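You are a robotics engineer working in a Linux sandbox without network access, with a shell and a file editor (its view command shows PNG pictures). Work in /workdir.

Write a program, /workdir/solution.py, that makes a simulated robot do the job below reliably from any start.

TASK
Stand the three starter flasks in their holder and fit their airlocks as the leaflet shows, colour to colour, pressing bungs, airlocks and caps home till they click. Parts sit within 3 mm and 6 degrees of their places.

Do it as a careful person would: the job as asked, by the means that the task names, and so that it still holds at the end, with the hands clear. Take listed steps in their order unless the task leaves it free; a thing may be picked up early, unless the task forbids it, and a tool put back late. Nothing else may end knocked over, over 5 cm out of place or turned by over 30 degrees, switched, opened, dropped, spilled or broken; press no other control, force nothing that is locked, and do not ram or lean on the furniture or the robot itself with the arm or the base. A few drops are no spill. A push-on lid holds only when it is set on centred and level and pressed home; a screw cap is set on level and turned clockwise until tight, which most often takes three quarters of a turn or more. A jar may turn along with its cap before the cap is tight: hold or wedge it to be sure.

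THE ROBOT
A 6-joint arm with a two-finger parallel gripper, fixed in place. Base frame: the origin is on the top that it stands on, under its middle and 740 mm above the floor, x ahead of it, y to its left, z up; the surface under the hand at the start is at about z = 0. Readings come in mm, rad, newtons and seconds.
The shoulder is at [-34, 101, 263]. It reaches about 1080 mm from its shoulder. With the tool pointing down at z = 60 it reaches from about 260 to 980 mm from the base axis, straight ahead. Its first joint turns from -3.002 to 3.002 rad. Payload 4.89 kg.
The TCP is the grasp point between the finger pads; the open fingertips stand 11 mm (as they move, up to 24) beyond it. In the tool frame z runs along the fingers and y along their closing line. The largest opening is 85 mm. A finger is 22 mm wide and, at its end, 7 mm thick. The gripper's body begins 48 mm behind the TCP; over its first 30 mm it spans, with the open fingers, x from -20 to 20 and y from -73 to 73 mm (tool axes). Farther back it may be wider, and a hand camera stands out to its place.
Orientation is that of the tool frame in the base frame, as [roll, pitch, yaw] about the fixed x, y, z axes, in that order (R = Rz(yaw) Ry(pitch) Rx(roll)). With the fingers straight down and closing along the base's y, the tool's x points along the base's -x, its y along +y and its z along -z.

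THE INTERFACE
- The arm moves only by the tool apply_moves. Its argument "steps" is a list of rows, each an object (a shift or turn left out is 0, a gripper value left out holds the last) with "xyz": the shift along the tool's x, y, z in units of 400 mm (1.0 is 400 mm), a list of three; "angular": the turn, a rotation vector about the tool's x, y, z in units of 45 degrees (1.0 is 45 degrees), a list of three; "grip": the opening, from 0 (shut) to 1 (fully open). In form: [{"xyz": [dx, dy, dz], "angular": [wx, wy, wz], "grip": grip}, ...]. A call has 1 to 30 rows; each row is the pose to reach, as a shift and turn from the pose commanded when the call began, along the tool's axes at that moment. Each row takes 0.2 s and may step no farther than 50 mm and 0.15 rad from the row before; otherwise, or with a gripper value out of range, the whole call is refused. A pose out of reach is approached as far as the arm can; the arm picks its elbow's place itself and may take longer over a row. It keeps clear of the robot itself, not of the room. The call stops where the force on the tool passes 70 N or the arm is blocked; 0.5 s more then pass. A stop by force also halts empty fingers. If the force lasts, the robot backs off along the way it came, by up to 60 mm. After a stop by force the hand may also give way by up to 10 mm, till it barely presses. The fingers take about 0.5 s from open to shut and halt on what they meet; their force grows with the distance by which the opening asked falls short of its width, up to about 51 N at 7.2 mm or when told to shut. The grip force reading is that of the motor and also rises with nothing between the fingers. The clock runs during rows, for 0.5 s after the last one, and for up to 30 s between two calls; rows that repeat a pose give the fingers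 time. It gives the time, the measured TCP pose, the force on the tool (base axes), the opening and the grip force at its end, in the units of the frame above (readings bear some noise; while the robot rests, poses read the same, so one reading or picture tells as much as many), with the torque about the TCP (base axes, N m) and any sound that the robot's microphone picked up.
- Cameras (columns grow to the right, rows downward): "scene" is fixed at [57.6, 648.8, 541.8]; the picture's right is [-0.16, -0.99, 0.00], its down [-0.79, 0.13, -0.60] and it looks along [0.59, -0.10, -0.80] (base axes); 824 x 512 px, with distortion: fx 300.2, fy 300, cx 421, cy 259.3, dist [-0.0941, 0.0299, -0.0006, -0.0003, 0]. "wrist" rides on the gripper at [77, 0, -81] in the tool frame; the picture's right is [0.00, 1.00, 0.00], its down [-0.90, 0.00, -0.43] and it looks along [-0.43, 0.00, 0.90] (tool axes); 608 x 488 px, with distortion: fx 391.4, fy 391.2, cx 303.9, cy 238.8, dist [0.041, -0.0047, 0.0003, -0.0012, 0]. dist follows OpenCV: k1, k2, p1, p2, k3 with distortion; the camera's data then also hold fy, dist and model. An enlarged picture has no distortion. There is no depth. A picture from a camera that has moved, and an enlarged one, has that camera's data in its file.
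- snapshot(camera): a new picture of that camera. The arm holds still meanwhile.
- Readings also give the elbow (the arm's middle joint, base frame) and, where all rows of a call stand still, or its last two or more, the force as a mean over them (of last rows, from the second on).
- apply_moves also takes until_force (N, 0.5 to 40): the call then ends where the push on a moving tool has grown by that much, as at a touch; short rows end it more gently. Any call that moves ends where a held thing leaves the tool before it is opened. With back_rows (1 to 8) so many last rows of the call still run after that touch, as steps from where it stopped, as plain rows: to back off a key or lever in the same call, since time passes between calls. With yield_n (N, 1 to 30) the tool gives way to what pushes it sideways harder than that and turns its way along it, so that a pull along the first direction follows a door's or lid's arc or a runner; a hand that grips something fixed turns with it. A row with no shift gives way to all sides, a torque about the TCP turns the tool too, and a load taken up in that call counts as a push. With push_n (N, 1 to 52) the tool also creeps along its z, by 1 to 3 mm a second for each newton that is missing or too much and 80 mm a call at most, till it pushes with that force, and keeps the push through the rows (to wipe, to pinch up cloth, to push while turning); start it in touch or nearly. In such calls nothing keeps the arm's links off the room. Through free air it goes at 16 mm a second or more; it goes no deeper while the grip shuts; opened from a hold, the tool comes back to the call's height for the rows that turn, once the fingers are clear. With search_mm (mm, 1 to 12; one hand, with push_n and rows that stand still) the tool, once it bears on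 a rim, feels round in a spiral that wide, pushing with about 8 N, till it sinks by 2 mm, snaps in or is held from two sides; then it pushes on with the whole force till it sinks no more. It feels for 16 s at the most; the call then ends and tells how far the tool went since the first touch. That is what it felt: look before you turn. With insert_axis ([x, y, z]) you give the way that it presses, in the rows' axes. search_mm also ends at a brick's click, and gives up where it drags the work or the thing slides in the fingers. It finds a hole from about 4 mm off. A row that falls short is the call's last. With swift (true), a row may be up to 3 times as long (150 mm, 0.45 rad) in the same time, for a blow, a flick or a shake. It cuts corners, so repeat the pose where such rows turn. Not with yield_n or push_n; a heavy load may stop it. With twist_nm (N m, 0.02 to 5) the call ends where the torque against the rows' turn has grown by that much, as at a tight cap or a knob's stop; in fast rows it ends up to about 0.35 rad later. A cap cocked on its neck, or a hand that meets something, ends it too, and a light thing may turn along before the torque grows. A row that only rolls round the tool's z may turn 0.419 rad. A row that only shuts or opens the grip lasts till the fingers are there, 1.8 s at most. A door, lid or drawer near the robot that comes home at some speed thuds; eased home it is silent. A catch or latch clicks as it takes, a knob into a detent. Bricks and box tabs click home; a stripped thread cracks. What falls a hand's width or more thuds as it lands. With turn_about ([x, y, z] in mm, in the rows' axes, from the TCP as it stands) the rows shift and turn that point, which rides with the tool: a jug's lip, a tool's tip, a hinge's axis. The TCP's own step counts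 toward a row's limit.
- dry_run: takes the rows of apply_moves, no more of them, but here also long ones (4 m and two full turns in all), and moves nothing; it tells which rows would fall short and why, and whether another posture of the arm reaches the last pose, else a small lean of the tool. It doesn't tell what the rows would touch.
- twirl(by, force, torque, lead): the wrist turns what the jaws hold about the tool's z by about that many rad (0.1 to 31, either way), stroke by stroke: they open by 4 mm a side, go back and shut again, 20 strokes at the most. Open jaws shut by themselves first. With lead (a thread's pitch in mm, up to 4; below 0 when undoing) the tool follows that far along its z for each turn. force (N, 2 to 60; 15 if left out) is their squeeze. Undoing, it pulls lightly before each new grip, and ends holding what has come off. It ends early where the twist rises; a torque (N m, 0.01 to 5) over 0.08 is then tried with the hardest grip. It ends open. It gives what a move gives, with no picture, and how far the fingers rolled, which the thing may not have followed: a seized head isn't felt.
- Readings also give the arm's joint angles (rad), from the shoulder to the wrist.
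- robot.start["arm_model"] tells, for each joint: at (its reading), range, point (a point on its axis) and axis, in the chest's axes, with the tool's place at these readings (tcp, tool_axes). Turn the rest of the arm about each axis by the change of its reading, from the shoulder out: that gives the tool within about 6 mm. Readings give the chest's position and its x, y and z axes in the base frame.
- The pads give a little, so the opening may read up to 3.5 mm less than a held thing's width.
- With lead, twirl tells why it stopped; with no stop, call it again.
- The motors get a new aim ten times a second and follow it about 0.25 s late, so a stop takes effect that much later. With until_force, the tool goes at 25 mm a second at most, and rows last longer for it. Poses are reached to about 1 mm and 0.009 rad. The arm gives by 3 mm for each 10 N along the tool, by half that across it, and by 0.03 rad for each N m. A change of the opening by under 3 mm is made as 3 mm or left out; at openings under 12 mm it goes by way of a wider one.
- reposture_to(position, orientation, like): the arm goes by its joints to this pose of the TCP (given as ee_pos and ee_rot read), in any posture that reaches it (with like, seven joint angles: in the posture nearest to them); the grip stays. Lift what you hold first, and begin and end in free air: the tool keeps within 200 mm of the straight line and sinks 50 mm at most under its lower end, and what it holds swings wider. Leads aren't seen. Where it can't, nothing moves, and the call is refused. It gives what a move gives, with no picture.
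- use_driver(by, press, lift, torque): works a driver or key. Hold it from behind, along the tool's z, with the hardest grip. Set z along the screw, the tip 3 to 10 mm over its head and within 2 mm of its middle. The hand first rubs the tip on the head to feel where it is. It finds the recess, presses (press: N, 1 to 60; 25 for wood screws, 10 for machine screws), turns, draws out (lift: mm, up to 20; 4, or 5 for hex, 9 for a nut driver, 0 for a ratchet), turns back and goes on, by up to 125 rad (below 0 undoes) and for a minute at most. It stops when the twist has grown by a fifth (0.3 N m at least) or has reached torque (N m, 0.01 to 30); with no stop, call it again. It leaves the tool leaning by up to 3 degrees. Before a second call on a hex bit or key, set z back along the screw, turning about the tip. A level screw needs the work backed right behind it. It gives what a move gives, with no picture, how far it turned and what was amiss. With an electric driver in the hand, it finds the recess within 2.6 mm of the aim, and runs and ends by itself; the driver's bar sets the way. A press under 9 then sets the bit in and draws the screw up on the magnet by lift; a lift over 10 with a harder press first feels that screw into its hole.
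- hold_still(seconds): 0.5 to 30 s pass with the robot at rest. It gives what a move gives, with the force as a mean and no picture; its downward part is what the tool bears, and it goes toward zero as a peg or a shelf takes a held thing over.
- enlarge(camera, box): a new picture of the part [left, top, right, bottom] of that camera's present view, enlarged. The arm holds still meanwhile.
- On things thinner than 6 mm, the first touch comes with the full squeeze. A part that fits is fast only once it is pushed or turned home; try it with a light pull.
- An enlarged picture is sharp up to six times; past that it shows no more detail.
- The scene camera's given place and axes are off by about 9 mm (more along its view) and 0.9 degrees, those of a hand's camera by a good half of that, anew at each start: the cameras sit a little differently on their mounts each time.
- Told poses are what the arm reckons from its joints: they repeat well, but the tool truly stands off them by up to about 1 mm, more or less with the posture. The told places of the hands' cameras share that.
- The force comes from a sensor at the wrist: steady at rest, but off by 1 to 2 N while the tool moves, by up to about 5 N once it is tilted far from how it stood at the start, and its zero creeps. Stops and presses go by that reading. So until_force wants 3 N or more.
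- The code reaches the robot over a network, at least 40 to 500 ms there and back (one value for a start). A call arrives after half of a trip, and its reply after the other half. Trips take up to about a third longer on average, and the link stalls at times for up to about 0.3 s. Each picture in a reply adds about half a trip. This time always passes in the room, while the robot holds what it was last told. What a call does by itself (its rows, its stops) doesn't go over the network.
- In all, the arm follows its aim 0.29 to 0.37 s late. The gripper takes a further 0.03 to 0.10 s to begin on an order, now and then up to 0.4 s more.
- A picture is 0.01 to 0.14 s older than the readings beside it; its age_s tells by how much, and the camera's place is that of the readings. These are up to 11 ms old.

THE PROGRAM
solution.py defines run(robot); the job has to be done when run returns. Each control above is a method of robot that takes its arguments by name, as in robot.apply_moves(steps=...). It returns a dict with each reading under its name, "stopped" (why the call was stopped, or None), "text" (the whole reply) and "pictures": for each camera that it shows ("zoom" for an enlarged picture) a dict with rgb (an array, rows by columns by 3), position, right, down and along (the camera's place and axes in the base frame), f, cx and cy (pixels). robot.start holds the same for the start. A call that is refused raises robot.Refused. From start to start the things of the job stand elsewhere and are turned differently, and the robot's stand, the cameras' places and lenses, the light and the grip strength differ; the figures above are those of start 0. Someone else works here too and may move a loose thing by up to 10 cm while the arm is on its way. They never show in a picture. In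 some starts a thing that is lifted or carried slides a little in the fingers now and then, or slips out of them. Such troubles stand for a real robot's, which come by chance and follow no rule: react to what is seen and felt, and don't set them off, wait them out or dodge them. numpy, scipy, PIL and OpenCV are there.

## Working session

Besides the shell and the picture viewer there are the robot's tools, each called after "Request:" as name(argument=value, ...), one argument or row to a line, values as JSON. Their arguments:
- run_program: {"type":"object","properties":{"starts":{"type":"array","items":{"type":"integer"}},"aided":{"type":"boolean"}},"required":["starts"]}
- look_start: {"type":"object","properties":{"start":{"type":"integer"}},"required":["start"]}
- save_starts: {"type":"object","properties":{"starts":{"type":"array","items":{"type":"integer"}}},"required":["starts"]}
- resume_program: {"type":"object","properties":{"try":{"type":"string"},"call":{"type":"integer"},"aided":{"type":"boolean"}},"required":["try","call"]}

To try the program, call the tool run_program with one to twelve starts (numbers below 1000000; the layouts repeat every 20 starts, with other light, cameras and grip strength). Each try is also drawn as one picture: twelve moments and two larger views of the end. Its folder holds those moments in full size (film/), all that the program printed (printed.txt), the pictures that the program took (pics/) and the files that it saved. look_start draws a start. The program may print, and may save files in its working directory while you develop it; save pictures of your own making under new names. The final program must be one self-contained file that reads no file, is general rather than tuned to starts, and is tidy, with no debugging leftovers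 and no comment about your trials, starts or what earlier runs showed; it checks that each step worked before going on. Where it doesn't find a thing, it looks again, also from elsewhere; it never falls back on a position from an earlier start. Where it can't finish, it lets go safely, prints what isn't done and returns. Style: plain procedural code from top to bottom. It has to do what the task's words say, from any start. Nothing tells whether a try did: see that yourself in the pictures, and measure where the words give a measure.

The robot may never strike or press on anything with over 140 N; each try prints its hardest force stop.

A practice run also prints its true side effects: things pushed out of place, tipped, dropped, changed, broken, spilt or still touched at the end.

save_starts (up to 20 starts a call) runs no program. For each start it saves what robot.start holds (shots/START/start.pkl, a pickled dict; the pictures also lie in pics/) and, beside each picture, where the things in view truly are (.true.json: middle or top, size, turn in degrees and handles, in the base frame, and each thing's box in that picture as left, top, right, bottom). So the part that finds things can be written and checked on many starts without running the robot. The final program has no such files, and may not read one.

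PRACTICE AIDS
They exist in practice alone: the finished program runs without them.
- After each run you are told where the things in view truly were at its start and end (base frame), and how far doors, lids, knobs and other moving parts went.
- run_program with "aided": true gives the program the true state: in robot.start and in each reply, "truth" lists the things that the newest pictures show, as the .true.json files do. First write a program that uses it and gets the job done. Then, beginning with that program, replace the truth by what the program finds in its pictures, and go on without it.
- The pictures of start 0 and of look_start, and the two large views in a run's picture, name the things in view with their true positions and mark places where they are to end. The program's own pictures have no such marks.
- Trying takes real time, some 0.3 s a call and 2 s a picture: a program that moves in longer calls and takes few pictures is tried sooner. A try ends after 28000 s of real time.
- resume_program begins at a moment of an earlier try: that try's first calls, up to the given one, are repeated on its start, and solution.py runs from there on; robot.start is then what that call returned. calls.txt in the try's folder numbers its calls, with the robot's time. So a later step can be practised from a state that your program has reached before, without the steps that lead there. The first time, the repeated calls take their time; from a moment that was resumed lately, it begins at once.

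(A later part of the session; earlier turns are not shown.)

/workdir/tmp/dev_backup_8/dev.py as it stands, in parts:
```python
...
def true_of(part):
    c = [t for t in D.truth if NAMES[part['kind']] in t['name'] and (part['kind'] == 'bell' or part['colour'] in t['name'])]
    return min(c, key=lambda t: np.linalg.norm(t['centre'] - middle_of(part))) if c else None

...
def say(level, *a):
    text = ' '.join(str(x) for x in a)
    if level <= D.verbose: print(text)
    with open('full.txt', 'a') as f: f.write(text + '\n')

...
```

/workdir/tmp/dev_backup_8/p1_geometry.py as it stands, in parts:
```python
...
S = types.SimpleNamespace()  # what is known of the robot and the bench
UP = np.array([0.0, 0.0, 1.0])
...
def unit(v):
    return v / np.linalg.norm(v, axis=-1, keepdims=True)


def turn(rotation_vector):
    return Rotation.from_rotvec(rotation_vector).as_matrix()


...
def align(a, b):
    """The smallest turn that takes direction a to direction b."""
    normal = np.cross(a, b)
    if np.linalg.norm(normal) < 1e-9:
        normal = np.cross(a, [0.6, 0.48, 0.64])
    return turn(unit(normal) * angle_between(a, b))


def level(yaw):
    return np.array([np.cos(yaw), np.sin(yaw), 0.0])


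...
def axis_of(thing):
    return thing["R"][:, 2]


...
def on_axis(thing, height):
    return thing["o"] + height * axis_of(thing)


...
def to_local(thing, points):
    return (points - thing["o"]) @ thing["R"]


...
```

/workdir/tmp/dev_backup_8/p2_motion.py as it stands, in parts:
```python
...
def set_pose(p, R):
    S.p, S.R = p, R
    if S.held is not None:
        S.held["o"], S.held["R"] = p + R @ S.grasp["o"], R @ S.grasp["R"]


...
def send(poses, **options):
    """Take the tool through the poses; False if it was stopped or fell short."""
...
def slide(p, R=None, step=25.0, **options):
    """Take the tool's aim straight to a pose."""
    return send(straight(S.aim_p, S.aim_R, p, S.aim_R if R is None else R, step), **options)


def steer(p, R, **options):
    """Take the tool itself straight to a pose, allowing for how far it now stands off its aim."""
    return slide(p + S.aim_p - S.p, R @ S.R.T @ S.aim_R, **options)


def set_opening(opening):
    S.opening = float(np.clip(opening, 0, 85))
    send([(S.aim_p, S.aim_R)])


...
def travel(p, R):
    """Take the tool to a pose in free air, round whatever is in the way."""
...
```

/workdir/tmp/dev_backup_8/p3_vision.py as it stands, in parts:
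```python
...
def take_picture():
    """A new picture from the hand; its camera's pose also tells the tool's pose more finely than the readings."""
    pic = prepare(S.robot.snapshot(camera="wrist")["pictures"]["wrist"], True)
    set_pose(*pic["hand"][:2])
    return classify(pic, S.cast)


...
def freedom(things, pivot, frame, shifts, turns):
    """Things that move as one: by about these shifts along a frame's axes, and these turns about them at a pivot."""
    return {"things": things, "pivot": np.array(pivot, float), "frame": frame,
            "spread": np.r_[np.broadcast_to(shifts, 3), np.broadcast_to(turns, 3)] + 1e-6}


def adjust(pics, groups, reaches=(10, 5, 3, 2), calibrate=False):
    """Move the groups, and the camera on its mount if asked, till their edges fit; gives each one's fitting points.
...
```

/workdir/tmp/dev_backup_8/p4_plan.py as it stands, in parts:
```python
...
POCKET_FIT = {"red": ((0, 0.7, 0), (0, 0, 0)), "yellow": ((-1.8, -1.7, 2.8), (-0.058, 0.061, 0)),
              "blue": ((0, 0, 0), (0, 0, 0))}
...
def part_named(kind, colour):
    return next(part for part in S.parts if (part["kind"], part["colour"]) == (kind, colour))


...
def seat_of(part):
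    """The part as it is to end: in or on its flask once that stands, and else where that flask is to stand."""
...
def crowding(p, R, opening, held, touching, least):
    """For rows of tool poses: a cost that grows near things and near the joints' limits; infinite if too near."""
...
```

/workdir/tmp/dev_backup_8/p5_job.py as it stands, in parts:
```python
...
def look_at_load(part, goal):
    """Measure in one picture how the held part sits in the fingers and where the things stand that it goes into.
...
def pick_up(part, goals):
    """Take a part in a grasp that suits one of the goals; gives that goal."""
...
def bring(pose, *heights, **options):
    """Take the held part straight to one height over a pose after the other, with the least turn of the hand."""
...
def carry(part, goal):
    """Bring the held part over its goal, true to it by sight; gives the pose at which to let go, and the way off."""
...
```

View /workdir/tmp/a.png

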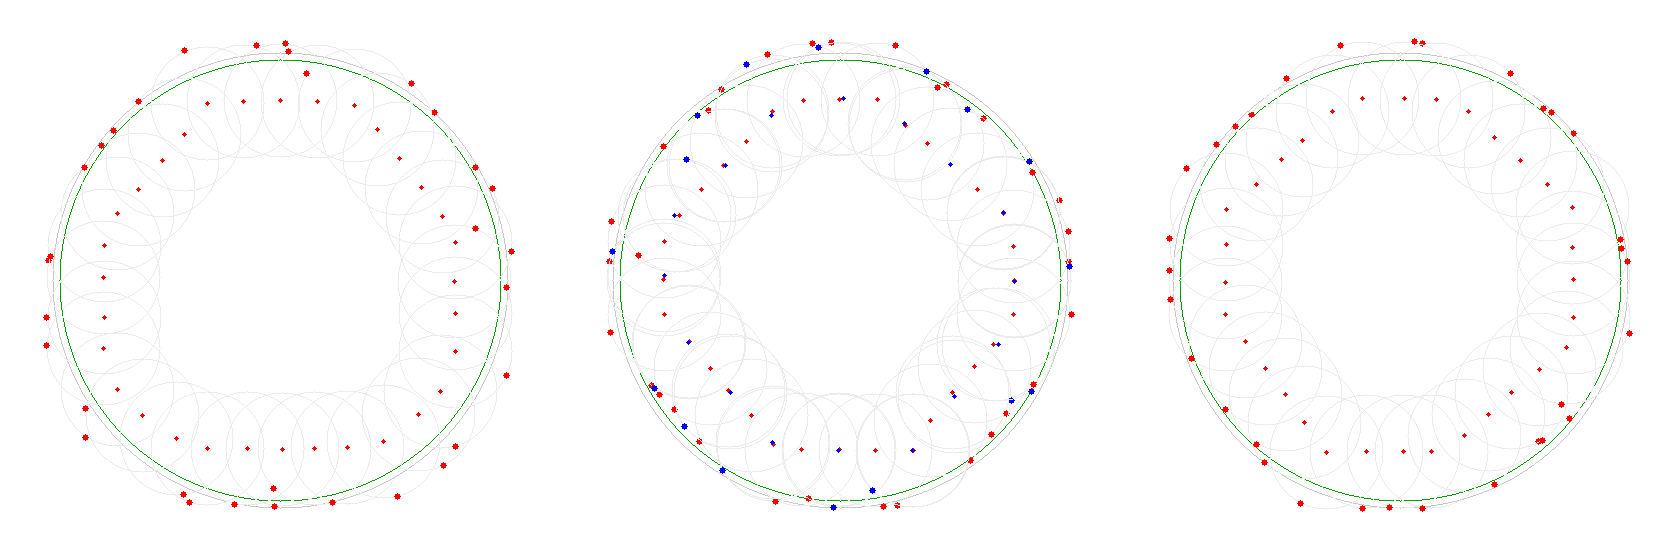

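```bash
cd /workdir && cat runs/055_start48/printed.txt | cut -c1-150; cat runs/057_start48/printed.txt | head -14 | cut -c1-150; cat runs/058_start48/printed.txt | head -14 | cut -c1-170;  cat runs/059_start48/printed.txt | cut -c1-130; grep "^== " runs/089_start1060/full.txt | head -5
```

```text
1 0 yaw 11.5 h 0.59 axis [2.97 2.9 ] 4.15 mid [ 3.33  2.86 78.07] true [ 2.5  3.5 79. ] 5 [5.0, 152.0]
1 1 yaw 13.5 h 0.25 axis [2.88 2.81] 4.02 mid [ 3.34  2.92 78.08] true [ 2.5  3.5 78. ] 5 [5.0, 152.0]
1 2 yaw 14.5 h 0.26 axis [2.74 3.  ] 4.06 mid [ 3.3   3.07 77.88] true [ 2.5  3.5 78. ] 5 [5.0, 152.0]
1 3 yaw 15.5 h 0.47 axis [2.73 3.36] 4.33 mid [ 3.31  3.26 78.64] true [ 2.5  3.5 78. ] 5 [5.0, 152.0]
1 4 yaw 17.5 h 0.95 axis [3.19 2.78] 4.24 mid [ 3.51  2.69 78.41] true [ 3.5  2.5 79. ] 5 [5.0, 152.0]
1 5 yaw 18.5 h 0.49 axis [2.85 3.17] 4.26 mid [ 3.35  3.12 78.23] true [ 2.5  3.5 79. ] 5 [5.0, 152.0]
1 6 yaw 19.5 h 0.68 axis [3.12 2.95] 4.29 mid [ 3.26  2.74 78.32] true [ 2.5  2.5 79. ] 5 [5.0, 152.0]
1 7 yaw 21.5 h 1.21 axis [3.02 3.13] 4.35 mid [ 3.18  2.87 78.83] true [ 2.5  2.5 79. ] 5 [6.0, 153.0]
1 8 yaw 0.0 h 1.06 axis [3.14 3.5 ] 4.70 mid [ 3.11  3.2  79.61] true [ 2.5  3.5 80. ] 5 [6.0, 153.0]
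1 9 yaw 1.0 h 1.67 axis [2.92 3.16] 4.30 mid [ 2.9   2.7  79.71] true [ 2.5  2.5 80. ] 5 [6.0, 153.0]
1 10 yaw 3.0 h 1.57 axis [3.23 3.37] 4.67 mid [ 3.23  2.83 79.6 ] true [ 2.5  2.5 80. ] 5 [6.0, 153.0]
1 11 yaw 4.0 h 1.47 axis [3.17 3.11] 4.44 mid [ 3.02  2.71 79.85] true [ 2.5  2.5 79. ] 5 [6.0, 153.0]
1 12 yaw 6.0 h 0.91 axis [3.17 3.4 ] 4.65 mid [ 2.88  3.19 78.8 ] true [ 2.5  3.5 79. ] 5 [6.0, 153.0]
1 13 yaw 7.0 h 0.78 axis [3.18 2.86] 4.27 mid [ 2.85  2.75 78.38] true [ 2.5  2.5 79. ] 5 [5.0, 153.0]
1 14 yaw 9.0 h 0.71 axis [3.45 2.86] 4.49 mid [ 3.21  3.14 78.79] true [ 2.5  2.5 79. ] 5 [5.0, 153.0]
1 15 yaw 10.0 h 0.52 axis [3.17 2.94] 4.32 mid [ 3.32  3.04 78.73] true [ 2.5  2.5 79. ] 5 [5.0, 153.0]
1 16 yaw 11.0 h 0.17 axis [3.12 2.95] 4.30 mid [ 3.37  2.87 78.51] true [ 2.5  3.5 79. ] 5 [5.0, 152.0]
-1 0 yaw 11.0 h 2.23 axis [-3.6  -4.81] 6.01 mid [-3.16 -4.42 80.32] true [-3.5 -4.5 79. ] 6 [5.0, 153.0]
-1 1 yaw 9.0 h 2.75 axis [-3.2  -5.95] 6.76 mid [-2.01 -5.16 80.53] true [-2.5 -5.5 80. ] 7 [4.0, 155.0]
-1 2 yaw 5.0 h 2.09 axis [-6.35 -4.18] 7.61 mid [-5.28 -3.13 79.72] true [-5.5 -2.5 80. ] 8 [3.0, 156.0]
-1 3 yaw 3.0 h 5.60 axis [-1.38 -3.57] 3.83 mid [-1.04 -2.14 83.7 ] true [-1.5 -2.5 82. ] 4 [8.0, 156.0]
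-1 4 yaw 1.0 h 3.02 axis [-4.23 -4.54] 6.21 mid [-3.73 -4.28 81.01] true [-3.5 -4.5 80. ] 7 [5.0, 155.0]
-1 5 yaw 20.5 h 3.64 axis [-3.69 -5.14] 6.33 mid [-2.89 -4.61 80.63] true [-3.5 -4.5 79. ] 7 [4.0, 155.0]
-1 6 yaw 18.5 h 3.08 axis [-4.3 -4.3] 6.08 mid [-3.04 -3.8  80.98] true [-3.5 -4.5 79. ] 6 [4.0, 154.0]
-1 7 yaw 1.0 h 2.31 axis [-4.04 -4.41] 5.98 mid [-3.34 -3.68 80.7 ] true [-3.5 -3.5 80. ] 6 [6.0, 154.0]
-1 8 yaw 18.5 h -12.46 axis [-0.46 -2.01] 2.06 mid [-4.22  0.29 66.87] true [-3.5 -4.5 79. ] 6 [4.0, 154.0]
-1 9 yaw 15.5 h -12.93 axis [-2.68 -2.55] 3.70 mid [-5.8  -0.92 66.09] true [-3.5 -3.5 79. ] 6 [5.0, 154.0]
-1 10 yaw 14.5 h -13.29 axis [-2.4  -3.74] 4.44 mid [-5.04 -1.08 65.56] true [-3.5 -3.5 79. ] 6 [4.0, 154.0]
-1 11 yaw 15.5 h -13.13 axis [-2.57 -2.77] 3.78 mid [-4.58 -1.85 66.27] true [  6.5 -11.5  82. ] 12 [2.0, 161.0]
-1 12 yaw 17.5 h -12.53 axis [-3.18 -3.15] 4.47 mid [-2.45 -0.67 66.46] true [ 12.4 -15.5  83. ] 18 [3.0, 163.0]
-1 13 yaw 17.5 h -9.59 axis [-3.24 -2.67] 4.20 mid [-3.03 -0.79 70.48] true [ 26.4 -20.5  83. ] 31 [-3.0, 169.0]
-1 14 yaw 16.5 h 20.51 axis [-3.2  -3.04] 4.42 mid [-3.51 -2.22 98.34] true [ 17.5 -13.5  83. ] 23 [0.0, 167.0]
-1 15 yaw 15.5 h -1.02 axis [-2.47 -1.96] 3.16 mid [-4.66  2.33 76.98] true [ 17.5 -14.5  83. ] 23 [0.0, 167.0]
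-1 16 yaw 13.5 h 9.14 axis [-3.14 -2.43] 3.97 mid [-3.98  0.46 87.29] true [ 19.5 -11.5  84. ] 21 [-2.0, 169.0]
4.3 1.0 4 free slip 0.0 amp 0.56 best 14.7 rms 0.39
    [ 0.5  2.5  4.5  6.5  8.5 10.5 12.5 14.5 16.5 18.5 20.5  0. ]
    [1.7 1.6 1.2 0.7 0.5 0.4 0.4 0.4 0.2 0.2 0.1 0.7]
    [14.2 11.7 15.  13.4 12.4 13.1 11.7 11.  12.5 10.1 10.4 12.5]
    [-0.6 -0.4 -0.7 -0.1  0.3  0.4  0.2  0.3 -0.3 -0.5 -0.3 -0.5]
    [4.3 4.1 4.4 4.3 4.  3.9 4.  4.  4.2 4.3 4.1 4.3]
2.5 2.5 2 free slip 0.0 amp 0.09 best 3.6 rms 0.17
    [ 7.5  9.5 11.5 13.5 15.5 17.5 19.5 21.5  1.   3.   5.   7. ]
    [2.4 2.5 2.3 2.1 2.4 2.4 2.5 2.3 2.3 1.9 2.2 2.3]
    [ 8.6 11.7  9.6  8.8 10.1 10.3 10.9  9.8  9.3  8.8  9.4  8.8]
    [-0.6 -0.4 -0.3 -0.1 -0.2 -0.7 -0.7 -0.9 -1.  -1.1 -1.  -0.8]
    [2.3 2.2 2.3 2.2 2.2 2.5 2.4 2.5 2.4 2.5 2.5 2.5]
0 0 0 free slip 0.0 amp 0.18 best 9.5 rms 0.17
    [15.5 17.5 19.5 21.5  1.   3.   5.   7.   9.  11.  13.  15. ]
0 a (2, 9, 4) bottom -1.36 4.40 tilt 3.90 F -3.6 0.0 T 0.37 w 36.0 true [ 1.5  2.5 80. ] 4 [6.0, 154.0] 11.0
0 b (6, 9, 4) bottom -0.72 4.46 tilt 3.45 F -6.3 0.2 T 1.05 w 36.0 true [ 1.5  2.5 80. ] 4 [6.0, 153.0] 11.0
0 c (6, 8, 0) bottom -0.15 4.32 tilt 3.23 F -4.4 8.4 T 1.19 w 36.0 true [ 1.5  2.5 80. ] 4 [6.0, 153.0] 11.0
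0 d (7, 6, -2) bottom 0.57 4.25 tilt 2.67 F 1.6 13.2 T 1.68 w 36.0 true [ 1.5  2.5 80. ] 4 [6.0, 153.0] 11.0
0 e (8, 3, -4) bottom 2.86 3.64 tilt 1.45 F 12.7 16.3 T 2.37 w 36.8 true [ 1.5  2.5 80. ] 4 [6.0, 153.0] 11.0
0 f (8, 0, -5) bottom 4.65 3.52 tilt 0.27 F 18.3 18.1 T 2.18 w 37.6 true [ 1.5  1.5 80. ] 3 [7.0, 153.0] 11.0
0 g (0, 6, 2) bottom 0.13 3.53 tilt 2.46 F 1.9 2.5 T 0.13 w 36.0 true [ 1.5  2.5 80. ] 3 [7.0, 153.0] 11.0
1 a (2, 9, 4) bottom -0.55 3.52 tilt 3.65 F -2.0 1.2 T 0.36 w 36.0 true [ 2.5  2.5 79. ] 4 [5.0, 153.0] 13.0
1 b (6, 9, 4) bottom -0.13 3.32 tilt 3.41 F -2.8 -0.4 T 0.33 w 36.0 true [ 2.5  2.5 79. ] 4 [5.0, 153.0] 13.0
1 c (6, 8, 0) bottom -0.17 3.14 tilt 3.31 F -2.1 9.0 T 1.17 w 36.0 true [ 2.5  2.5 79. ] 4 [5.0, 153.0] 13.0
1 d (7, 6, -2) bottom 0.07 3.43 tilt 3.05 F 3.7 13.4 T 1.89 w 36.0 true [ 2.5  2.5 79. ] 4 [5.0, 153.0] 13.0
1 e (8, 3, -4) bottom 2.14 3.09 tilt 1.92 F 11.3 15.0 T 2.38 w 36.8 true [ 2.5  2.5 79. ] 4 [6.0, 153.0] 13.0
1 f (8, 0, -5) bottom 4.29 2.75 tilt 0.64 F 17.0 15.5 T 2.17 w 37.6 true [ 2.5  2.5 80. ] 3 [6.0, 153.0] 13.0
1 g (0, 6, 2) bottom -0.41 3.13 tilt 2.86 F 2.2 2.5 T 0.11 w 36.0 true [ 1.5  2.5 80. ] 3 [6.0, 153.0] 13.0
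1 0.0
1 30.0
-1 2.2152615590009805
-1 30.0
free F 0.0 0.0 tip -56.01 49.05 true [ 2.5  3.5 78. ] 5 [5.0, 152.0] 14.5  
(30, 8) F -4.7 4.9 tip -40.53 35.19 true [ 2.5  3.5 78. ] 5 [5.0, 152.0] 14.5  
(30, 16) F -12.8 7.8 tip -40.11 34.73 true [ 2.5  3.5 78. ] 5 [5.0, 152.0] 14.5  
(30, 24) F -19.4 13.8 tip -40.15 34.65 true [ 2.5  3.5 78. ] 5 [5.0, 152.0] 14.5  
(30, 32) F -26.7 15.0 tip -40.21 34.64 true [ 2.5  3.5 78. ] 5 [5.0, 152.0] 14.5  
(30, 40) F -37.1 20.5 tip -39.99 34.67 true [ 2.5  3.5 78. ] 5 [5.0, 152.0] 14.5  
(30, 48) F -41.2 26.0 tip -39.92 34.59 true [ 2.5  3.5 78. ] 5 [5.0, 152.0] 14.5  
(30, 55) F -44.3 27.8 tip -39.74 34.65 true [ 2.5  3.5 78. ] 5 [5.0, 152.0] 14.5  
(42, 8) F -7.6 5.1 tip -39.89 34.96 true [ 1.5  4.5 79. ] 5 [4.0, 153.0] 13.5  
(42, 16) F -12.0 10.9 tip -39.89 34.79 true [ 2.5  3.5 79. ] 5 [4.0, 153.0] 13.5  
(42, 24) F -17.3 13.3 tip -39.80 34.70 true [ 2.5  3.5 79. ] 5 [4.0, 153.0] 13.5  
(42, 32) F -22.7 21.3 tip -39.94 34.70 true [ 2.5  3.5 78. ] 5 [4.0, 153.0] 13.5  
(42, 40) F -32.0 28.6 tip -39.83 34.68 true [ 2.5  3.5 78. ] 5 [4.0, 152.0] 13.5  
(42, 48) F -36.1 31.5 tip -39.84 34.67 true [ 2.5  3.5 78. ] 5 [4.0, 152.0] 13.5  
(42, 55) F -41.5 36.2 tip -39.68 34.60 true [ 2.5  3.5 78. ] 5 [5.0, 152.0] 13.5  
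free F 0.2 0.1 tip -69.59 61.46 true [ 1.5  4.5 79. ] 5 [4.0, 153.0] 12.5  
== aside blue airlock blue call 20 t 39.1 cpu 47
== fit blue flask blue call 33 t 95.4 cpu 54
== fit yellow flask yellow call 52 t 137.7 cpu 57
== fit red flask red call 72 t 183.0 cpu 60
== fit blue bung blue call 89 t 214.7 cpu 61
```

```bash
cd /workdir && cat dev/p2_motion.py | sed -n 1,125p; sed -n 1,28p dev/p4_plan.py; cat build.sh
```

```text
# ---------------------------------------------------------------- moving

ROW_MM, ROW_RAD = 47.0, 0.14
JOINT_LEVER = np.array([800.0, 700.0, 520.0, 330.0, 330.0, 260.0])
TRAVEL_MARGIN = 18.0


def set_pose(p, R):
    S.p, S.R = p, R
    if S.held is not None:
        S.held["o"], S.held["R"] = p + R @ S.grasp["o"], R @ S.grasp["R"]


def note(reply):
    """Keep a reply's readings."""
    S.reply = reply
    set_pose(np.array(reply["ee_pos"], float), Rotation.from_euler("xyz", reply["ee_rot"]).as_matrix())
    S.force = np.array(reply["wrist_force"], float)
    S.width, S.joints = reply["grip_width"], np.delete(reply["joint angles"], 2)
    S.clicked = S.clicked or any(sound in str(reply.get("heard")) for sound in ("snap", "click"))


def send(poses, **options):
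    """Take the tool through the poses; False if it was stopped or fell short."""
    for first in range(0, len(poses), 30):
        batch = poses[first:first + 30]
        rows = [{"xyz": (S.aim_R.T @ (p - S.aim_p) / 400).tolist(),
                 "angular": (turn_vector(S.aim_R.T @ R) / (np.pi / 4)).tolist(),
                 "grip": S.opening / 85} for p, R in batch]
        try:
            note(S.robot.apply_moves(steps=rows, **options))
        except S.robot.Refused as refusal:
            raise Trouble(f"a move was refused ({refusal})")
        S.aim_p, S.aim_R = batch[-1]
        if S.reply["stopped"] or "out of reach" in S.reply["text"]:
            S.aim_p, S.aim_R = S.p, S.R
            return False
    return True


def straight(p0, R0, p1, R1, step):
    """Poses along a straight line, without its first."""
    twist = turn_vector(R1 @ R0.T)
    count = int(max(1, np.ceil(np.linalg.norm(p1 - p0) / step), np.ceil(np.linalg.norm(twist) / ROW_RAD)))
    return [(p0 + s * (p1 - p0), turn(s * twist) @ R0) for s in np.arange(1, count + 1) / count]


def slide(p, R=None, step=25.0, **options):
    """Take the tool's aim straight to a pose."""
    return send(straight(S.aim_p, S.aim_R, p, S.aim_R if R is None else R, step), **options)


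def steer(p, R, **options):
    """Take the tool itself straight to a pose, allowing for how far it now stands off its aim."""
    return slide(p + S.aim_p - S.p, R @ S.R.T @ S.aim_R, **options)


def set_opening(opening):
    S.opening = float(np.clip(opening, 0, 85))
    send([(S.aim_p, S.aim_R)])


def carries_flask():
    return S.held is not None and S.held["kind"] == "flask" and is_upright(S.grasp["origin"])


def travel_slack(q):
    """For rows of joint angles, by how much the needs of free travel are exceeded: to keep clear of things, to pass
    over the loose ones wherever they may have been moved, to keep a held flask upright and the elbow off the wall."""
    fingers, rest = clearance(q, max(S.width, S.opening), S.grasp)
    _, p, R = arm_axes(q)
    points = hand_balls(S.width)[:, :3] if S.held is None else to_world(S.grasp, skin(S.grasp))
    flasks_about = S.held is None and any(part["kind"] == "flask" and part["state"] != "fitted" for part in S.parts)
    height = p[:, 2] + (R[:, 2] @ points.T).min(1) - (145 if flasks_about else 50)
    upright = 0 * height
    if carries_flask():
        upright = 200 * (0.2 - angle_between(R @ axis_of(S.grasp), UP))
    return np.stack([np.minimum(fingers, rest + 4) - TRAVEL_MARGIN, height, upright, elbow_room(q)], 1)


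def way_stations(ends, spread, count):
    """Postures to travel by: above and inside both ends and upright along the wall, or else scattered between them."""
    if count:
        share = S.random.uniform(-0.1, 1.1, (count, 1))
        q = ends[0] + share * (ends[1] - ends[0]) + spread * S.random.normal(size=(count, 6))
        _, p, R = arm_axes(np.clip(q, JOINT_LOW, JOINT_HIGH))
        p[:, 2] = S.random.uniform(min(arm_axes(ends)[1][:, 2]), 480, count)
        if carries_flask():
            R = np.array([align(r @ axis_of(S.grasp), UP) @ r for r in R])
    else:
        _, p, R = arm_axes(ends)
        moves = [(up, inward) for up in (0, 35, 80, 140, 220) for inward in (0, 110, 240) if up or inward]
        p = np.vstack([p + up * UP - inward * unit((p - SHOULDER) * (1, 1, 0)) for up, inward in moves])
        upright = ends + ends[:, 1:2] * (0, -1, 1, 0, 0, 0)
        upright[:, 0] = yaw_of(S.holder)
        _, along_wall, axes = arm_axes(upright)
        p, R = np.vstack([p, along_wall]), np.vstack([R] * len(moves) + [axes])
    q = joints_for(p, R)
    q = q[in_range(q)]
    return q[np.all(travel_slack(q) >= np.minimum(travel_slack(ends).min(0), 0), 1)] if len(q) else q


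def find_route(start, goal):
    """Postures that lead clear of everything from start to goal, or None."""
    nodes = ends = np.array([start, goal])
    at_ends = travel_slack(ends) - (1, 3, 3, 1)
    checked = {}

    def is_free(a, b):
        q = np.linspace(nodes[a], nodes[b], int(np.linalg.norm((nodes[a] - nodes[b]) * JOINT_LEVER) / 20) + 3)
        from_ends = np.linalg.norm((q[:, None] - ends) * JOINT_LEVER, axis=-1)
        needed = (at_ends + from_ends[..., None] * (0.08, 0.3, 0.1, 0.01)).min(1)
        return np.all(travel_slack(q) >= np.minimum(needed, 0))

    for spread, count in ((0, 0), (0.25, 60), (0.5, 120), (0.9, 200)):
        nodes = np.vstack([nodes, way_stations(ends, spread, count)])
        cost = np.linalg.norm((nodes[:, None] - nodes) * JOINT_LEVER, axis=-1) + 60
        for (a, b), free in checked.items():
            if not free:
                cost[a, b] = cost[b, a] = 0
        for _ in range(150):
            before = dijkstra(cost, indices=0, return_predecessors=True)[1]
            if before[1] < 0:


# ---------------------------------------------------------------- planning

STEPS = ("flask", "bung", "airlock", "bell", "cap")
SEATS = {"flask": 0.0, "bung": 120.0, "airlock": 124.0, "bell": 158.0, "cap": 209.0}  # over the flask's bottom
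# Ways to hold a part: (its width there, the lowest height that the fingertips reach, how far they reach past its axis,
# the hand's leans from that axis in degrees, a drawback).
HOLDS = {
    "flask": [(35, 113, 14, (0, 15, 30, 45), 0)],
    "bung": [(38, 22, 0, (0, 12, 24, 36), 0), (38, 22, 5, (50, 65, 80), 20)],
    "airlock": [(33.5, 52, 9, (45, 60, 75, 90), 0), (33.5, 66, 9, (45, 60, 75, 90), 8), (33.5, 38, 9, (60, 75, 90), 8),
                (33.5, 76, 0, (0, 20), 0), (33.5, 44, 9, (105, 120, 135), 20), (33.5, 58, 4, (60, 75, 90, 105, 120), 25)],
    "bell": [(21.5, 33, 0, (0,), 0), (21.5, 33, 0, (12, 24, 36), 12), (21.5, 31, 3.5, (50, 65), 30)],
    "cap": [(41, 1.5, 0, (0, 12, 24, 36), 0), (41, 1.5, 5, (50, 65), 20)],
}
# Further ways, only to draw a part out of a corner or to turn it over.
MAKESHIFT_HOLDS = {
    "flask": [(35, 113, 7, (45, 53, 60), 10), (35, 101, 9, (75, 90, 105, 120), 30), (59, 60, 9, (75, 90, 105), 70)],
    "bung": [(29, 6, 5, (90, 105, 120, 135), 30)],
    "airlock": [(33.5, 82, 9, (60, 75, 90, 105), 45), (33.5, 82, 4, (60, 75, 90, 105), 55), (8.5, 2, 5, (75, 90, 105), 60)],
    "bell": [(21.5, 22, 3.5, (50, 65), 10), (21.5, 12, 5, (75, 90, 105, 120, 135), 30)],
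    "cap": [(41, -15, 7, (120, 135), 30)],
}
# The flasks are a tight fit. In the middle pocket one comes to rest leaning: (shift, turn) in the holder's axes.
POCKET_FIT = {"red": ((0, 0.7, 0), (0, 0, 0)), "yellow": ((-1.8, -1.7, 2.8), (-0.058, 0.061, 0)),
              "blue": ((0, 0, 0), (0, 0, 0))}
STAND_OFF, HOVER = 70.0, 46.0
#!/bin/bash
# build.sh            -> final program
# build.sh V [RESUME] [EXTRA] -> with development hooks
cd /workdir
cat dev/p1_geometry.py dev/p2_motion.py dev/p3_vision.py dev/p4_plan.py dev/p5_job.py > solution.py
if [ -n "$1" ]; then
  echo -e "\nVERBOSE = $1\nRESUME = '$2'" >> solution.py
  cat dev/dev.py >> solution.py
  if [ -n "$3" ]; then cat $3 >> solution.py; fi
fi
python -c "import ast;ast.parse(open('solution.py').read())"
```

```bash
cd /workdir && cat > tmp/x_fall.py <<'E'

def report(part, tag):
    pics = [take_picture()]
    t = true_of(part)
    H = S.holder
    c = np.array(t['centre'], float)
    a = unit(np.r_[(c - H['o'])[:2] * 1.3, 70])
    part.update(o=c - 70 * a, R=align(axis_of(part), a) @ part['R'])
    adjust(pics, [freedom([part], on_axis(part, 70), np.eye(3), (1.5, 1.5, 0.3), (0.04, 0.04, 0))], (10, 6, 3, 2, 2))
    say(0, tag, 'axis', np.degrees(axis_of(part) @ H['R'])[:2], 'true', to_local(H, c).round(1), t['tilt'], t['foot_top_z'], 'yaw', (t['yaw'] - 90) % 22.5, S.reply.get('heard') or '')

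def spin_to(part, yaw):
    take_picture()
    T = turn(np.radians((yaw - (true_of(part)['yaw'] - 90) + 11.25) % 22.5 - 11.25) * axis_of(part))
    slide(part['o'] + T @ (S.aim_p - part['o']), T @ S.aim_R)

def regrip(part, grasp):
    R = align(S.R @ grasp['R'][:, 2], axis_of(part)) @ S.R
    steer(part['o'] - R @ grasp['o'], R)
    set_opening(0)
    S.held, S.grasp = part, dict(grasp)
    set_pose(S.p, S.R)
    slide(S.aim_p + 30 * UP)

def experiment():
    np.set_printoptions(precision=2)
    part = part_named('flask', 'yellow')
    POCKET_FIT['yellow'] = ((0, 0, 0), (0, 0, 0))
    pick_up(part, [seat_of(part)])
    seat, place = carry(part, seat_of(part))
    grasp = dict(S.grasp)
    for h in (8, 12, 18, 26, 36):
        spin_to(part, 13.5)
        look_at_load(part, seat)
        bring(seat, 30); bring(seat, h); bring(seat, h)
        take_picture(); t = true_of(part)
        say(0, 'held', h, to_local(S.holder, np.array(t['centre'], float)).round(1), t['tilt'], t['foot_top_z'], (t['yaw'] - 90) % 22.5, 'F', S.force)
        S.held = None
        set_opening(62)
        say(0, S.reply['text'][-200:].replace('\n', ' | ') if h == 8 else S.reply.get('heard'))
        report(part, f'  fell {h}')
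        if true_of(part)['tilt'] < 2: break
        regrip(part, grasp)
E
./build.sh 0 /workdir/runs/089_start1060/log/c0052.pkl tmp/x_fall.py; ls runs/089_start1060/log | head -30 | tr '\n' ' '
```

```text
c0020.pkl c0033.pkl c0052.pkl c0072.pkl c0089.pkl c0107.pkl c0124.pkl c0141.pkl c0160.pkl c0178.pkl c0198.pkl c0214.pkl c0233.pkl c0253.pkl c0270.pkl c0286.pkl p0004.pkl p0006.pkl p0008.pkl p0010.pkl p0012.pkl p0014.pkl p0016.pkl p0018.pkl p0020.pkl p0022.pkl p0028.pkl p0033.pkl p0035.pkl p0041.pkl 
```

Request:
resume_program(
  try="089_start1060",
  call=52,
  aided=true,
)

```text
start 1060: the program ran to its end; ended at 226 s after 68 calls; force stops 0; side effects: st flask yellow is still touched; picture: runs/092_start1060/film.png
truly, at the start (base frame, mm): red taped flask middle [358.0, 443.0, 70.0], turned -66.0 degrees; white airlock bell middle [355.0, 734.0, 21.0], turned -94.0 degrees; yellow taped flask middle [48.0, 235.0, 70.0], turned -85.0 degrees; white airlock bell middle [190.0, 725.0, 21.0], turned 113.0 degrees; blue taped flask middle [355.0, 239.0, 70.0], turned -109.0 degrees; white airlock bell middle [253.0, 834.0, 21.0], turned 175.0 degrees; red bung middle [307.0, 884.0, 16.0], turned -151.0 degrees; red banded airlock middle [29.0, 585.0, 17.0], turned -156.0 degrees; red dust cap middle [117.0, 711.0, 6.0], turned 88.0 degrees; yellow bung middle [126.0, 875.0, 16.0], turned -176.0 degrees; yellow banded airlock middle [68.0, 434.0, 17.0], turned -171.0 degrees; yellow dust cap middle [182.0, 780.0, 6.0], turned -75.0 degrees; blue bung middle [91.0, 615.0, 16.0], turned -131.0 degrees; blue banded airlock middle [197.0, 612.0, 25.0], turned -57.0 degrees; blue dust cap middle [193.0, 852.0, 6.0], turned 75.0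 degrees
truly, at the end (base frame, mm): red taped flask middle [358.0, 443.0, 70.0], turned -66.0 degrees; white airlock bell middle [355.0, 734.0, 21.0], turned -94.0 degrees; yellow taped flask middle [198.0, 487.0, 113.0], turned -59.0 degrees; white airlock bell middle [190.0, 725.0, 21.0], turned 113.0 degrees; blue taped flask middle [193.0, 599.0, 76.0], turned -57.0 degrees; white airlock bell middle [253.0, 834.0, 21.0], turned 175.0 degrees; red bung middle [307.0, 884.0, 16.0], turned -151.0 degrees; red banded airlock middle [29.0, 585.0, 17.0], turned -156.0 degrees; red dust cap middle [117.0, 711.0, 6.0], turned 88.0 degrees; yellow bung middle [126.0, 875.0, 16.0], turned -176.0 degrees; yellow banded airlock middle [68.0, 434.0, 17.0], turned -171.0 degrees; yellow dust cap middle [182.0, 780.0, 6.0], turned -75.0 degrees; blue bung middle [91.0, 615.0, 16.0], turned -131.0 degrees; blue banded airlock middle [381.0, 585.0, 17.0], turned -32.0 degrees; blue dust cap middle [193.0, 852.0, 6.0], turned 75.0 degrees; airlock leaflet middle [-128.0, 454.0, 133.0], turned 93.0 degrees
held 8 [-0.8 -0.3 83. ] 0 [13.0, 153.0] 13.5 F [ 0.9  0.3 -2. ]
 2.059, 1.96] | elbow: [103.0, 164.0, 653.1] | joints allow a turn about the tool's z of: [1.047, -4.887] | chest position: [0.0, -0.0, 263.0] | chest axes: [[1.0, 0.0, 0.0], [0.0, 1.0, 0.0], [0.0, 0.0, 1.0]]
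  fell 8 axis [3.48 2.06] true [ 4.2  0.7 78. ] 4 [5.0, 152.0] yaw 13.5 
held 12 [ 0.2 -0.3 87. ] 0 [17.0, 158.0] 13.5 F [ 1.1  0.5 -2.3]
None
  fell 12 axis [-4.18 -4.7 ] true [-2.8 -5.3 79. ] 6 [4.0, 154.0] yaw 15.5 
held 18 [-0.8  0.7 93. ] 0 [23.0, 164.0] 13.5 F [ 1.3 -0.1 -1.7]
None
  fell 18 axis [-4.1  -4.82] true [-2.8 -5.3 79. ] 6 [4.0, 154.0] yaw 12.5 
held 26 [  0.2   0.7 102. ] 1 [31.0, 172.0] 13.5 F [ 1.6 -0.3 -2.3]
None
  fell 26 axis [-6.2 -2.9] true [-4.8 -3.3 79. ] 7 [4.0, 154.0] yaw 9.5 
held 36 [  0.2  -0.3 112. ] 0 [41.0, 182.0] 13.5 F [ 0.7  0.  -2.9]
None
  fell 36 axis [-10.76 -10.22] true [-2.8 -5.3 82. ] 15 [2.0, 163.0] yaw 8.5
```

```bash
cd /workdir && python - <<'E'
s=open('tmp/x_fall.py').read()
s=s[:s.index('def experiment')]+'''
def experiment():
    np.set_printoptions(precision=2)
    part = part_named('flask', 'yellow')
    n = np.array([0.707, 0.707, 0])
    pick_up(part, [seat_of(part)])
    seat, place = carry(part, seat_of(part))
    grasp = dict(S.grasp)
    for tilt, shift, h in ((4.3, 1.8, 10), (4.3, 1.8, 20), (4.3, 1.8, 32), (4.3, 3.5, 20), (4.3, 3.5, 32), (7, 3, 12), (7, 3, 24), (10, 4, 12), (10, 4, 24), (16, 5, 0.5), (22, 6, 0.5), (2.5, 2, 30)):
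        POCKET_FIT['yellow'] = (-shift * n + 36 * np.radians(tilt) * UP, np.radians(tilt) * np.cross(UP, n))
        seat = seat_of(part)
        bring(dict(seat, o=seat['o'] + 34 * UP), 0)
        spin_to(part, 13.5)
        look_at_load(part, seat)
        for z in (34, h + 2, h):
            bring(dict(seat, o=seat['o'] + z * UP), 0)
        take_picture(); t = true_of(part)
        say(0, 'held', (tilt, shift, h), to_local(S.holder, np.array(t['centre'], float)).round(1), t['tilt'], t['foot_top_z'], (t['yaw'] - 90) % 22.5, 'F', S.force)
        S.held = None
        set_opening(75)
        report(part, f'      fell')
        if true_of(part)['tilt'] < 2: break
        regrip(part, grasp)
'''
open('tmp/x_fall2.py','w').write(s)
E
./build.sh 0 /workdir/runs/089_start1060/log/c0052.pkl tmp/x_fall2.py
```

```text
(no output)
```

Request:
resume_program(
  try="089_start1060",
  call=52,
  aided=true,
)

```text
start 1060: the program ran to its end; ended at 346 s after 164 calls; force stops 0; side effects: st flask yellow is still touched; picture: runs/093_start1060/film.png
truly, at the start (base frame, mm): red taped flask middle [358.0, 443.0, 70.0], turned -66.0 degrees; white airlock bell middle [355.0, 734.0, 21.0], turned -94.0 degrees; yellow taped flask middle [48.0, 235.0, 70.0], turned -85.0 degrees; white airlock bell middle [190.0, 725.0, 21.0], turned 113.0 degrees; blue taped flask middle [355.0, 239.0, 70.0], turned -109.0 degrees; white airlock bell middle [253.0, 834.0, 21.0], turned 175.0 degrees; red bung middle [307.0, 884.0, 16.0], turned -151.0 degrees; red banded airlock middle [29.0, 585.0, 17.0], turned -156.0 degrees; red dust cap middle [117.0, 711.0, 6.0], turned 88.0 degrees; yellow bung middle [126.0, 875.0, 16.0], turned -176.0 degrees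; yellow banded airlock middle [68.0, 434.0, 17.0], turned -171.0 degrees; yellow dust cap middle [182.0, 780.0, 6.0], turned -75.0 degrees; blue bung middle [91.0, 615.0, 16.0], turned -131.0 degrees; blue banded airlock middle [197.0, 612.0, 25.0], turned -57.0 degrees; blue dust cap middle [193.0, 852.0, 6.0], turned 75.0 degrees
truly, at the end (base frame, mm): red taped flask middle [358.0, 443.0, 70.0], turned -66.0 degrees; white airlock bell middle [355.0, 734.0, 21.0], turned -94.0 degrees; yellow taped flask middle [192.0, 494.0, 108.0], turned -55.0 degrees; white airlock bell middle [190.0, 725.0, 21.0], turned 113.0 degrees; blue taped flask middle [193.0, 599.0, 76.0], turned -57.0 degrees; white airlock bell middle [253.0, 834.0, 21.0], turned 175.0 degrees; red bung middle [307.0, 884.0, 16.0], turned -151.0 degrees; red banded airlock middle [29.0, 585.0, 17.0], turned -156.0 degrees; red dust cap middle [117.0, 711.0, 6.0], turned 88.0 degrees; yellow bung middle [126.0, 875.0, 16.0], turned -176.0 degrees; yellow dust cap middle [182.0, 780.0, 6.0], turned -75.0 degrees; blue bung middle [91.0, 615.0, 16.0], turned -131.0 degrees; blue banded airlock middle [381.0, 585.0, 17.0], turned -32.0 degrees; blue dust cap middle [193.0, 852.0, 6.0], turned 75.0 degrees; airlock leaflet middle [-128.0, 454.0, 133.0], turned 93.0 degrees; airlock stand middle [28.0, 795.0, 18.0], turned 90.0 degrees
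held (4.3, 1.8, 10) [ 2.2  2.7 88. ] 5 [14.0, 162.0] 14.0 F [ 1.1  0.1 -2.2]
      fell axis [3.63 2.94] true [ 4.2  0.7 79. ] 5 [4.0, 153.0] yaw 17.0 
held (4.3, 1.8, 20) [ 2.2  1.7 98. ] 4 [24.0, 172.0] 14.0 F [ 1.4  0.1 -1.8]
      fell axis [-4.36 -4.8 ] true [-3.8 -5.3 80. ] 7 [5.0, 155.0] yaw 6.0 
held (4.3, 1.8, 32) [  2.2   1.7 110. ] 4 [36.0, 184.0] 14.0 F [ 0.8  0.4 -2.7]
      fell axis [-3.03 -5.31] true [-1.8 -5.3 79. ] 6 [5.0, 153.0] yaw 14.0 
held (4.3, 3.5, 20) [ 1.2  0.7 98. ] 5 [24.0, 172.0] 13.0 F [ 1.   0.7 -2.4]
      fell axis [4.75 4.06] true [ 4.2  1.7 79. ] 7 [4.0, 155.0] yaw 16.0 
held (4.3, 3.5, 32) [  1.2   1.7 110. ] 4 [37.0, 183.0] 14.0 F [ 1.1  0.1 -2.6]
      fell axis [-2.51 -0.6 ] true [-0.8 -2.3 82. ] 3 [9.0, 154.0] yaw 16.0 
held (7, 3, 12) [ 3.2  3.7 91. ] 6 [15.0, 166.0] 14.0 F [ 0.7  0.4 -2.2]
      fell axis [3.38 3.09] true [ 4.2  1.7 79. ] 5 [5.0, 152.0] yaw 13.0 
held (7, 3, 24) [  4.2   2.7 103. ] 7 [27.0, 178.0] 14.0 F [ 0.9  0.4 -2.6]
      fell axis [ 1.17 -1.26] true [ 1.2 -2.3 82. ] 2 [10.0, 153.0] yaw 13.0 
held (10, 4, 12) [ 5.2  4.7 92. ] 10 [14.0, 170.0] 13.0 F [ 0.6  0.2 -1.9]
      fell axis [3.62 3.13] true [ 4.2  0.7 79. ] 5 [4.0, 153.0] yaw 16.0 
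held (10, 4, 24) [  5.2   4.7 104. ] 10 [26.0, 182.0] 13.0 F [ 0.4  0.  -2.1]
      fell axis [-8.04  2.21] true [-4.8 -0.3 80. ] 9 [2.0, 158.0] yaw 21.5 
held (16, 5, 0.5) [10.2  9.7 83. ] 16 [2.0, 163.0] 13.5 F [ 1.   0.1 -2. ]
      fell axis [4.22 2.8 ] true [ 4.2  0.7 79. ] 5 [5.0, 152.0] yaw 12.5 
held (22, 6, 0.5) [14.2 12.7 84. ] 22 [1.0, 167.0] 13.5 F [ 0.4  0.1 -1.9]
      fell axis [3.48 3.79] true [ 3.2  1.7 79. ] 5 [5.0, 152.0] yaw 12.5 
held (2.5, 2, 30) [  0.2   0.7 106. ] 2 [35.0, 178.0] 13.5 F [ 0.7  0.2 -2.3]
      fell axis [3.92 2.43] true [ 4.2  0.7 79. ] 5 [5.0, 152.0] yaw 12.5
```

```bash
cd /workdir && grep -n -A14 "^def crowding" dev/p4_plan.py; grep -n -A22 "^def travel(" dev/p2_motion.py; grep -n -A4 "^def fingertip" dev/p1_geometry.py; cat > tmp/x_wall.py <<'E'

def experiment():
    np.set_printoptions(precision=2)
    H = S.holder
    out = []
    tilt = np.radians(14)
    S.opening = 0.0
    for deg in (45, 135, 225, 315, 0, 180):
        d = H['R'] @ level(np.radians(deg))
        side = np.cross(UP, d)
        z = np.sin(tilt) * d - np.cos(tilt) * UP
        fwd = np.cos(tilt) * d + np.sin(tilt) * UP
        def tcp(r, t, h):
            return H['o'] + r * d + t * side + h * UP - 11 * fwd - 23.7 * z
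        Rs = np.array([np.stack([s * fwd, np.cross(z, s * fwd), z], 1) for s in (1, -1)])
        cost = crowding(np.array([tcp(20, 0, 70)] * 2), Rs, 0, None, [], 2)
        R = Rs[np.argmin(cost)]
        travel(tcp(25, 0, 80), R)
        steer(tcp(25, 0, 40), R)
        steer(tcp(25, 0, 40), R)
        off = S.aim_p - S.p
        def edge():
            s = np.sign(S.R[:, 0] @ d)
            e = S.p + 11 * s * S.R[:, 0] + 23.7 * S.R[:, 2] - H['o']
            return np.array([e @ d, e @ side, e[2]])
        slide(tcp(25, 0, 15) + off)
        rest = S.force
        slide(tcp(25, 0, 6) + off, step=1.5, until_force=3)
        say(0, deg, 'cost', cost, 'floor', edge(), 'F', S.force - rest)
        for t in ((0, -8, 8) if deg % 90 else (0,)):
            row = []
            for h in ((13, 15, 17, 19, 20.5, 22, 23.5) if t == 0 else (15, 20.5)):
                send([(S.aim_p - 4 * d + 0.5 * UP, S.aim_R), (tcp(36, t, h) + off, S.aim_R), (tcp(37, t, h) + off, S.aim_R)])
                rest = S.force
                slide(tcp(56, t, h) + off, step=1.2, until_force=3)
                e, F = edge(), S.force - rest
                out.append((deg, t, *e, F @ d, F @ side, F[2]))
                row.append(f"z{e[2]:.1f}:r{e[0]:.2f}({F @ d:.0f},{F[2]:.0f})")
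            say(0, '   t', t, ' '.join(row))
        send([(S.aim_p - 10 * d, S.aim_R), (S.aim_p - 10 * d + 40 * UP, S.aim_R)])
    pickle.dump(out, open('wall.pkl', 'wb'))
E
./build.sh 0 /workdir/runs/089_start1060/log/c0033.pkl tmp/x_wall.py
```

```text
88:def crowding(p, R, opening, held, touching, least):
89-    """For rows of tool poses: a cost that grows near things and near the joints' limits; infinite if too near."""
90-    q = joints_for(p, R)
91-    cost, valid = np.full(len(q), np.inf), in_range(q)
92-    if valid.any():
93-        q = q[valid]
94-        fingers, rest = clearance(q, opening, held, touching)
95-        cramp = np.maximum(0.25 - np.minimum(q - JOINT_LOW, JOINT_HIGH - q), 0).sum(1)
96-        cost[valid] = (np.interp(fingers - least, (-2, 0, 6), (70, 18, 0), left=np.inf)
97-                       + np.interp(rest, (3, 7, 28), (70, 21, 0), left=np.inf)
98-                       + np.interp(elbow_room(q), (0, 14), (40, 0), left=np.inf) + 60 * cramp)
99-    return cost
100-
101-
102-def way_up(pose):
157:def travel(p, R):
158-    """Take the tool to a pose in free air, round whatever is in the way."""
159-    if abs(S.joints - joints_for(S.p, S.R)).max() > 1:
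160-        take_working_posture()
161-    route = find_route(joints_for(S.aim_p, S.aim_R), joints_for(p, R))
162-    if route is None:
163-        raise Trouble("no free way for the arm")
164-    poses = []
165-    for a, b in zip(route, route[1:]):
166-        _, points, axes = arm_axes(np.linspace(a, b, 41))
167-        shifts = np.linalg.norm(np.diff(points, axis=0), axis=1) / ROW_MM
168-        turns = np.linalg.norm(turn_vector(axes[1:] @ axes[:-1].transpose(0, 2, 1)), axis=1) / ROW_RAD
169-        effort = np.r_[0, np.cumsum(np.maximum(shifts, turns) + 1e-6)]
170-        shares = np.interp(np.linspace(0, effort[-1], int(effort[-1] * 1.02) + 2)[1:], effort, np.linspace(0, 1, 41))
171-        _, points, axes = arm_axes(a + shares[:, None] * (b - a))
172-        poses += list(zip(points, axes)) + [(points[-1], axes[-1])]
173-    if not send(poses[:-1]):
174-        raise Trouble(f"the arm was stopped on its way ({S.reply['stopped'] or 'out of reach'})")
175-    if np.linalg.norm(S.p - S.aim_p) > 5 or np.linalg.norm(turn_vector(S.R @ S.aim_R.T)) > 0.03:
176-        S.aim_p, S.aim_R = S.p, S.R
177-
178-
179-def viewpoint(target, distance, away_from=(), along=None):
252:def fingertip(opening):
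253-    """How far the fingertips stand beyond the TCP."""
254-    return np.interp(opening, (0, 20, 30, 41, 60, 85), (23.7, 24, 23.3, 22.2, 18.6, 11))
255-
256-
```

Request:
resume_program(
  try="089_start1060",
  call=33,
  aided=true,
)

```text
start 1060: the program ran to its end; ended at 409 s after 153 calls; force stops 0; side effects: none; picture: runs/094_start1060/film.png
truly, at the start (base frame, mm): red taped flask middle [358.0, 443.0, 70.0], turned -66.0 degrees; white airlock bell middle [355.0, 734.0, 21.0], turned -94.0 degrees; yellow taped flask middle [48.0, 235.0, 70.0], turned -85.0 degrees; white airlock bell middle [190.0, 725.0, 21.0], turned 113.0 degrees; blue taped flask middle [355.0, 239.0, 70.0], turned -109.0 degrees; white airlock bell middle [253.0, 834.0, 21.0], turned 175.0 degrees; red bung middle [307.0, 884.0, 16.0], turned -151.0 degrees; red banded airlock middle [29.0, 585.0, 17.0], turned -156.0 degrees; red dust cap middle [117.0, 711.0, 6.0], turned 88.0 degrees; yellow bung middle [126.0, 875.0, 16.0], turned -176.0 degrees; yellow banded airlock middle [68.0, 434.0, 17.0], turned -171.0 degrees; yellow dust cap middle [182.0, 780.0, 6.0], turned -75.0 degrees; blue bung middle [91.0, 615.0, 16.0], turned -131.0 degrees; blue banded airlock middle [197.0, 612.0, 25.0], turned -57.0 degrees; blue dust cap middle [193.0, 852.0, 6.0], turned 75.0 degrees
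truly, at the end (base frame, mm): red taped flask middle [358.0, 443.0, 70.0], turned -66.0 degrees; white airlock bell middle [355.0, 734.0, 21.0], turned -94.0 degrees; yellow taped flask middle [48.0, 235.0, 70.0], turned -85.0 degrees; white airlock bell middle [190.0, 725.0, 21.0], turned 113.0 degrees; blue taped flask middle [355.0, 239.0, 70.0], turned -109.0 degrees; white airlock bell middle [253.0, 834.0, 21.0], turned 175.0 degrees; red bung middle [307.0, 884.0, 16.0], turned -151.0 degrees; red banded airlock middle [29.0, 585.0, 17.0], turned -156.0 degrees; red dust cap middle [117.0, 711.0, 6.0], turned 88.0 degrees; yellow bung middle [126.0, 875.0, 16.0], turned -176.0 degrees; yellow banded airlock middle [68.0, 434.0, 17.0], turned -171.0 degrees; yellow dust cap middle [182.0, 780.0, 6.0], turned -75.0 degrees; blue bung middle [91.0, 615.0, 16.0], turned -131.0 degrees; blue banded airlock middle [381.0, 585.0, 17.0], turned -32.0 degrees; blue dust cap middle [193.0, 852.0, 6.0], turned 75.0 degrees; airlock leaflet middle [-128.0, 454.0, 133.0], turned 93.0 degrees
45 cost [0. 0.] floor [25.34  0.02 11.76] F [-0.2 -0.3 -0.5]
   t 0 z13.8:r41.09(-0,-1) z15.6:r40.53(-1,-0) z17.1:r40.81(-0,-0) z19.6:r40.38(-2,0) z21.4:r40.53(-2,1) z23.1:r43.09(0,1) z23.7:r46.84(-1,1)
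   t -8 z15.2:r41.10(-1,-0) z21.7:r41.24(-2,0)
   t 8 z15.6:r40.55(-1,0) z21.0:r40.20(-2,0)
135 cost [ 0.   11.45] floor [25.46 -0.47 11.73] F [-0.1 -0.4  0.8]
   t 0 z12.7:r41.47(-1,-0) z14.5:r41.04(-1,0) z17.4:r40.76(-1,-0) z19.5:r40.73(-1,0) z20.3:r40.97(-1,0) z21.3:r41.40(-1,-1) z24.8:r52.26(-0,1)
   t -8 z14.3:r41.82(-0,0) z20.3:r41.29(-1,0)
   t 8 z14.3:r40.63(-1,-0) z20.8:r41.26(-1,0)
225 cost [0. 0.] floor [24.82 -0.15 11.89] F [0.  0.5 0.6]
   t 0 z13.0:r40.97(-1,-0) z15.1:r40.83(-2,-0) z17.5:r40.97(-1,0) z20.3:r41.30(-1,1) z20.5:r41.23(-1,-1) z23.1:r46.95(-1,-0) z23.9:r50.70(-1,-0)
   t -8 z14.3:r40.19(-1,-0) z21.5:r41.01(-1,0)
   t 8 z14.6:r41.69(-1,-0) z21.1:r42.93(-1,1)
315 cost [8.13 0.  ] floor [25.22 -0.01 11.64] F [-0.6 -0.3  1.3]
   t 0 z13.0:r42.43(-0,0) z15.2:r42.97(-1,0) z17.0:r43.18(-1,0) z18.9:r43.25(-0,1) z20.8:r43.47(-1,0) z22.5:r44.60(-0,0) z23.1:r47.99(0,1)
   t -8 z16.2:r43.58(-1,-0) z20.3:r44.00(-1,1)
   t 8 z15.7:r42.18(-1,0) z20.4:r42.37(-2,0)
0 cost [0. 0.] floor [24.78 -0.17 11.66] F [0.3 0.  0.5]
   t 0 z12.3:r45.08(0,-0) z15.4:r44.98(-1,1) z17.0:r44.98(-1,0) z18.5:r44.88(-1,0) z20.4:r44.88(-1,0) z22.5:r45.58(-1,0) z23.4:r48.88(-2,0)
180 cost [0. 0.] floor [25.08  0.63 11.45] F [-0.1  0.8  0.1]
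   t 0 z12.1:r43.98(-1,-0) z13.8:r44.16(-2,0) z15.8:r43.98(-1,0) z18.5:r43.98(-1,0) z19.4:r43.86(-1,0) z21.2:r43.98(-1,-1) z22.1:r43.96(-1,0)
```

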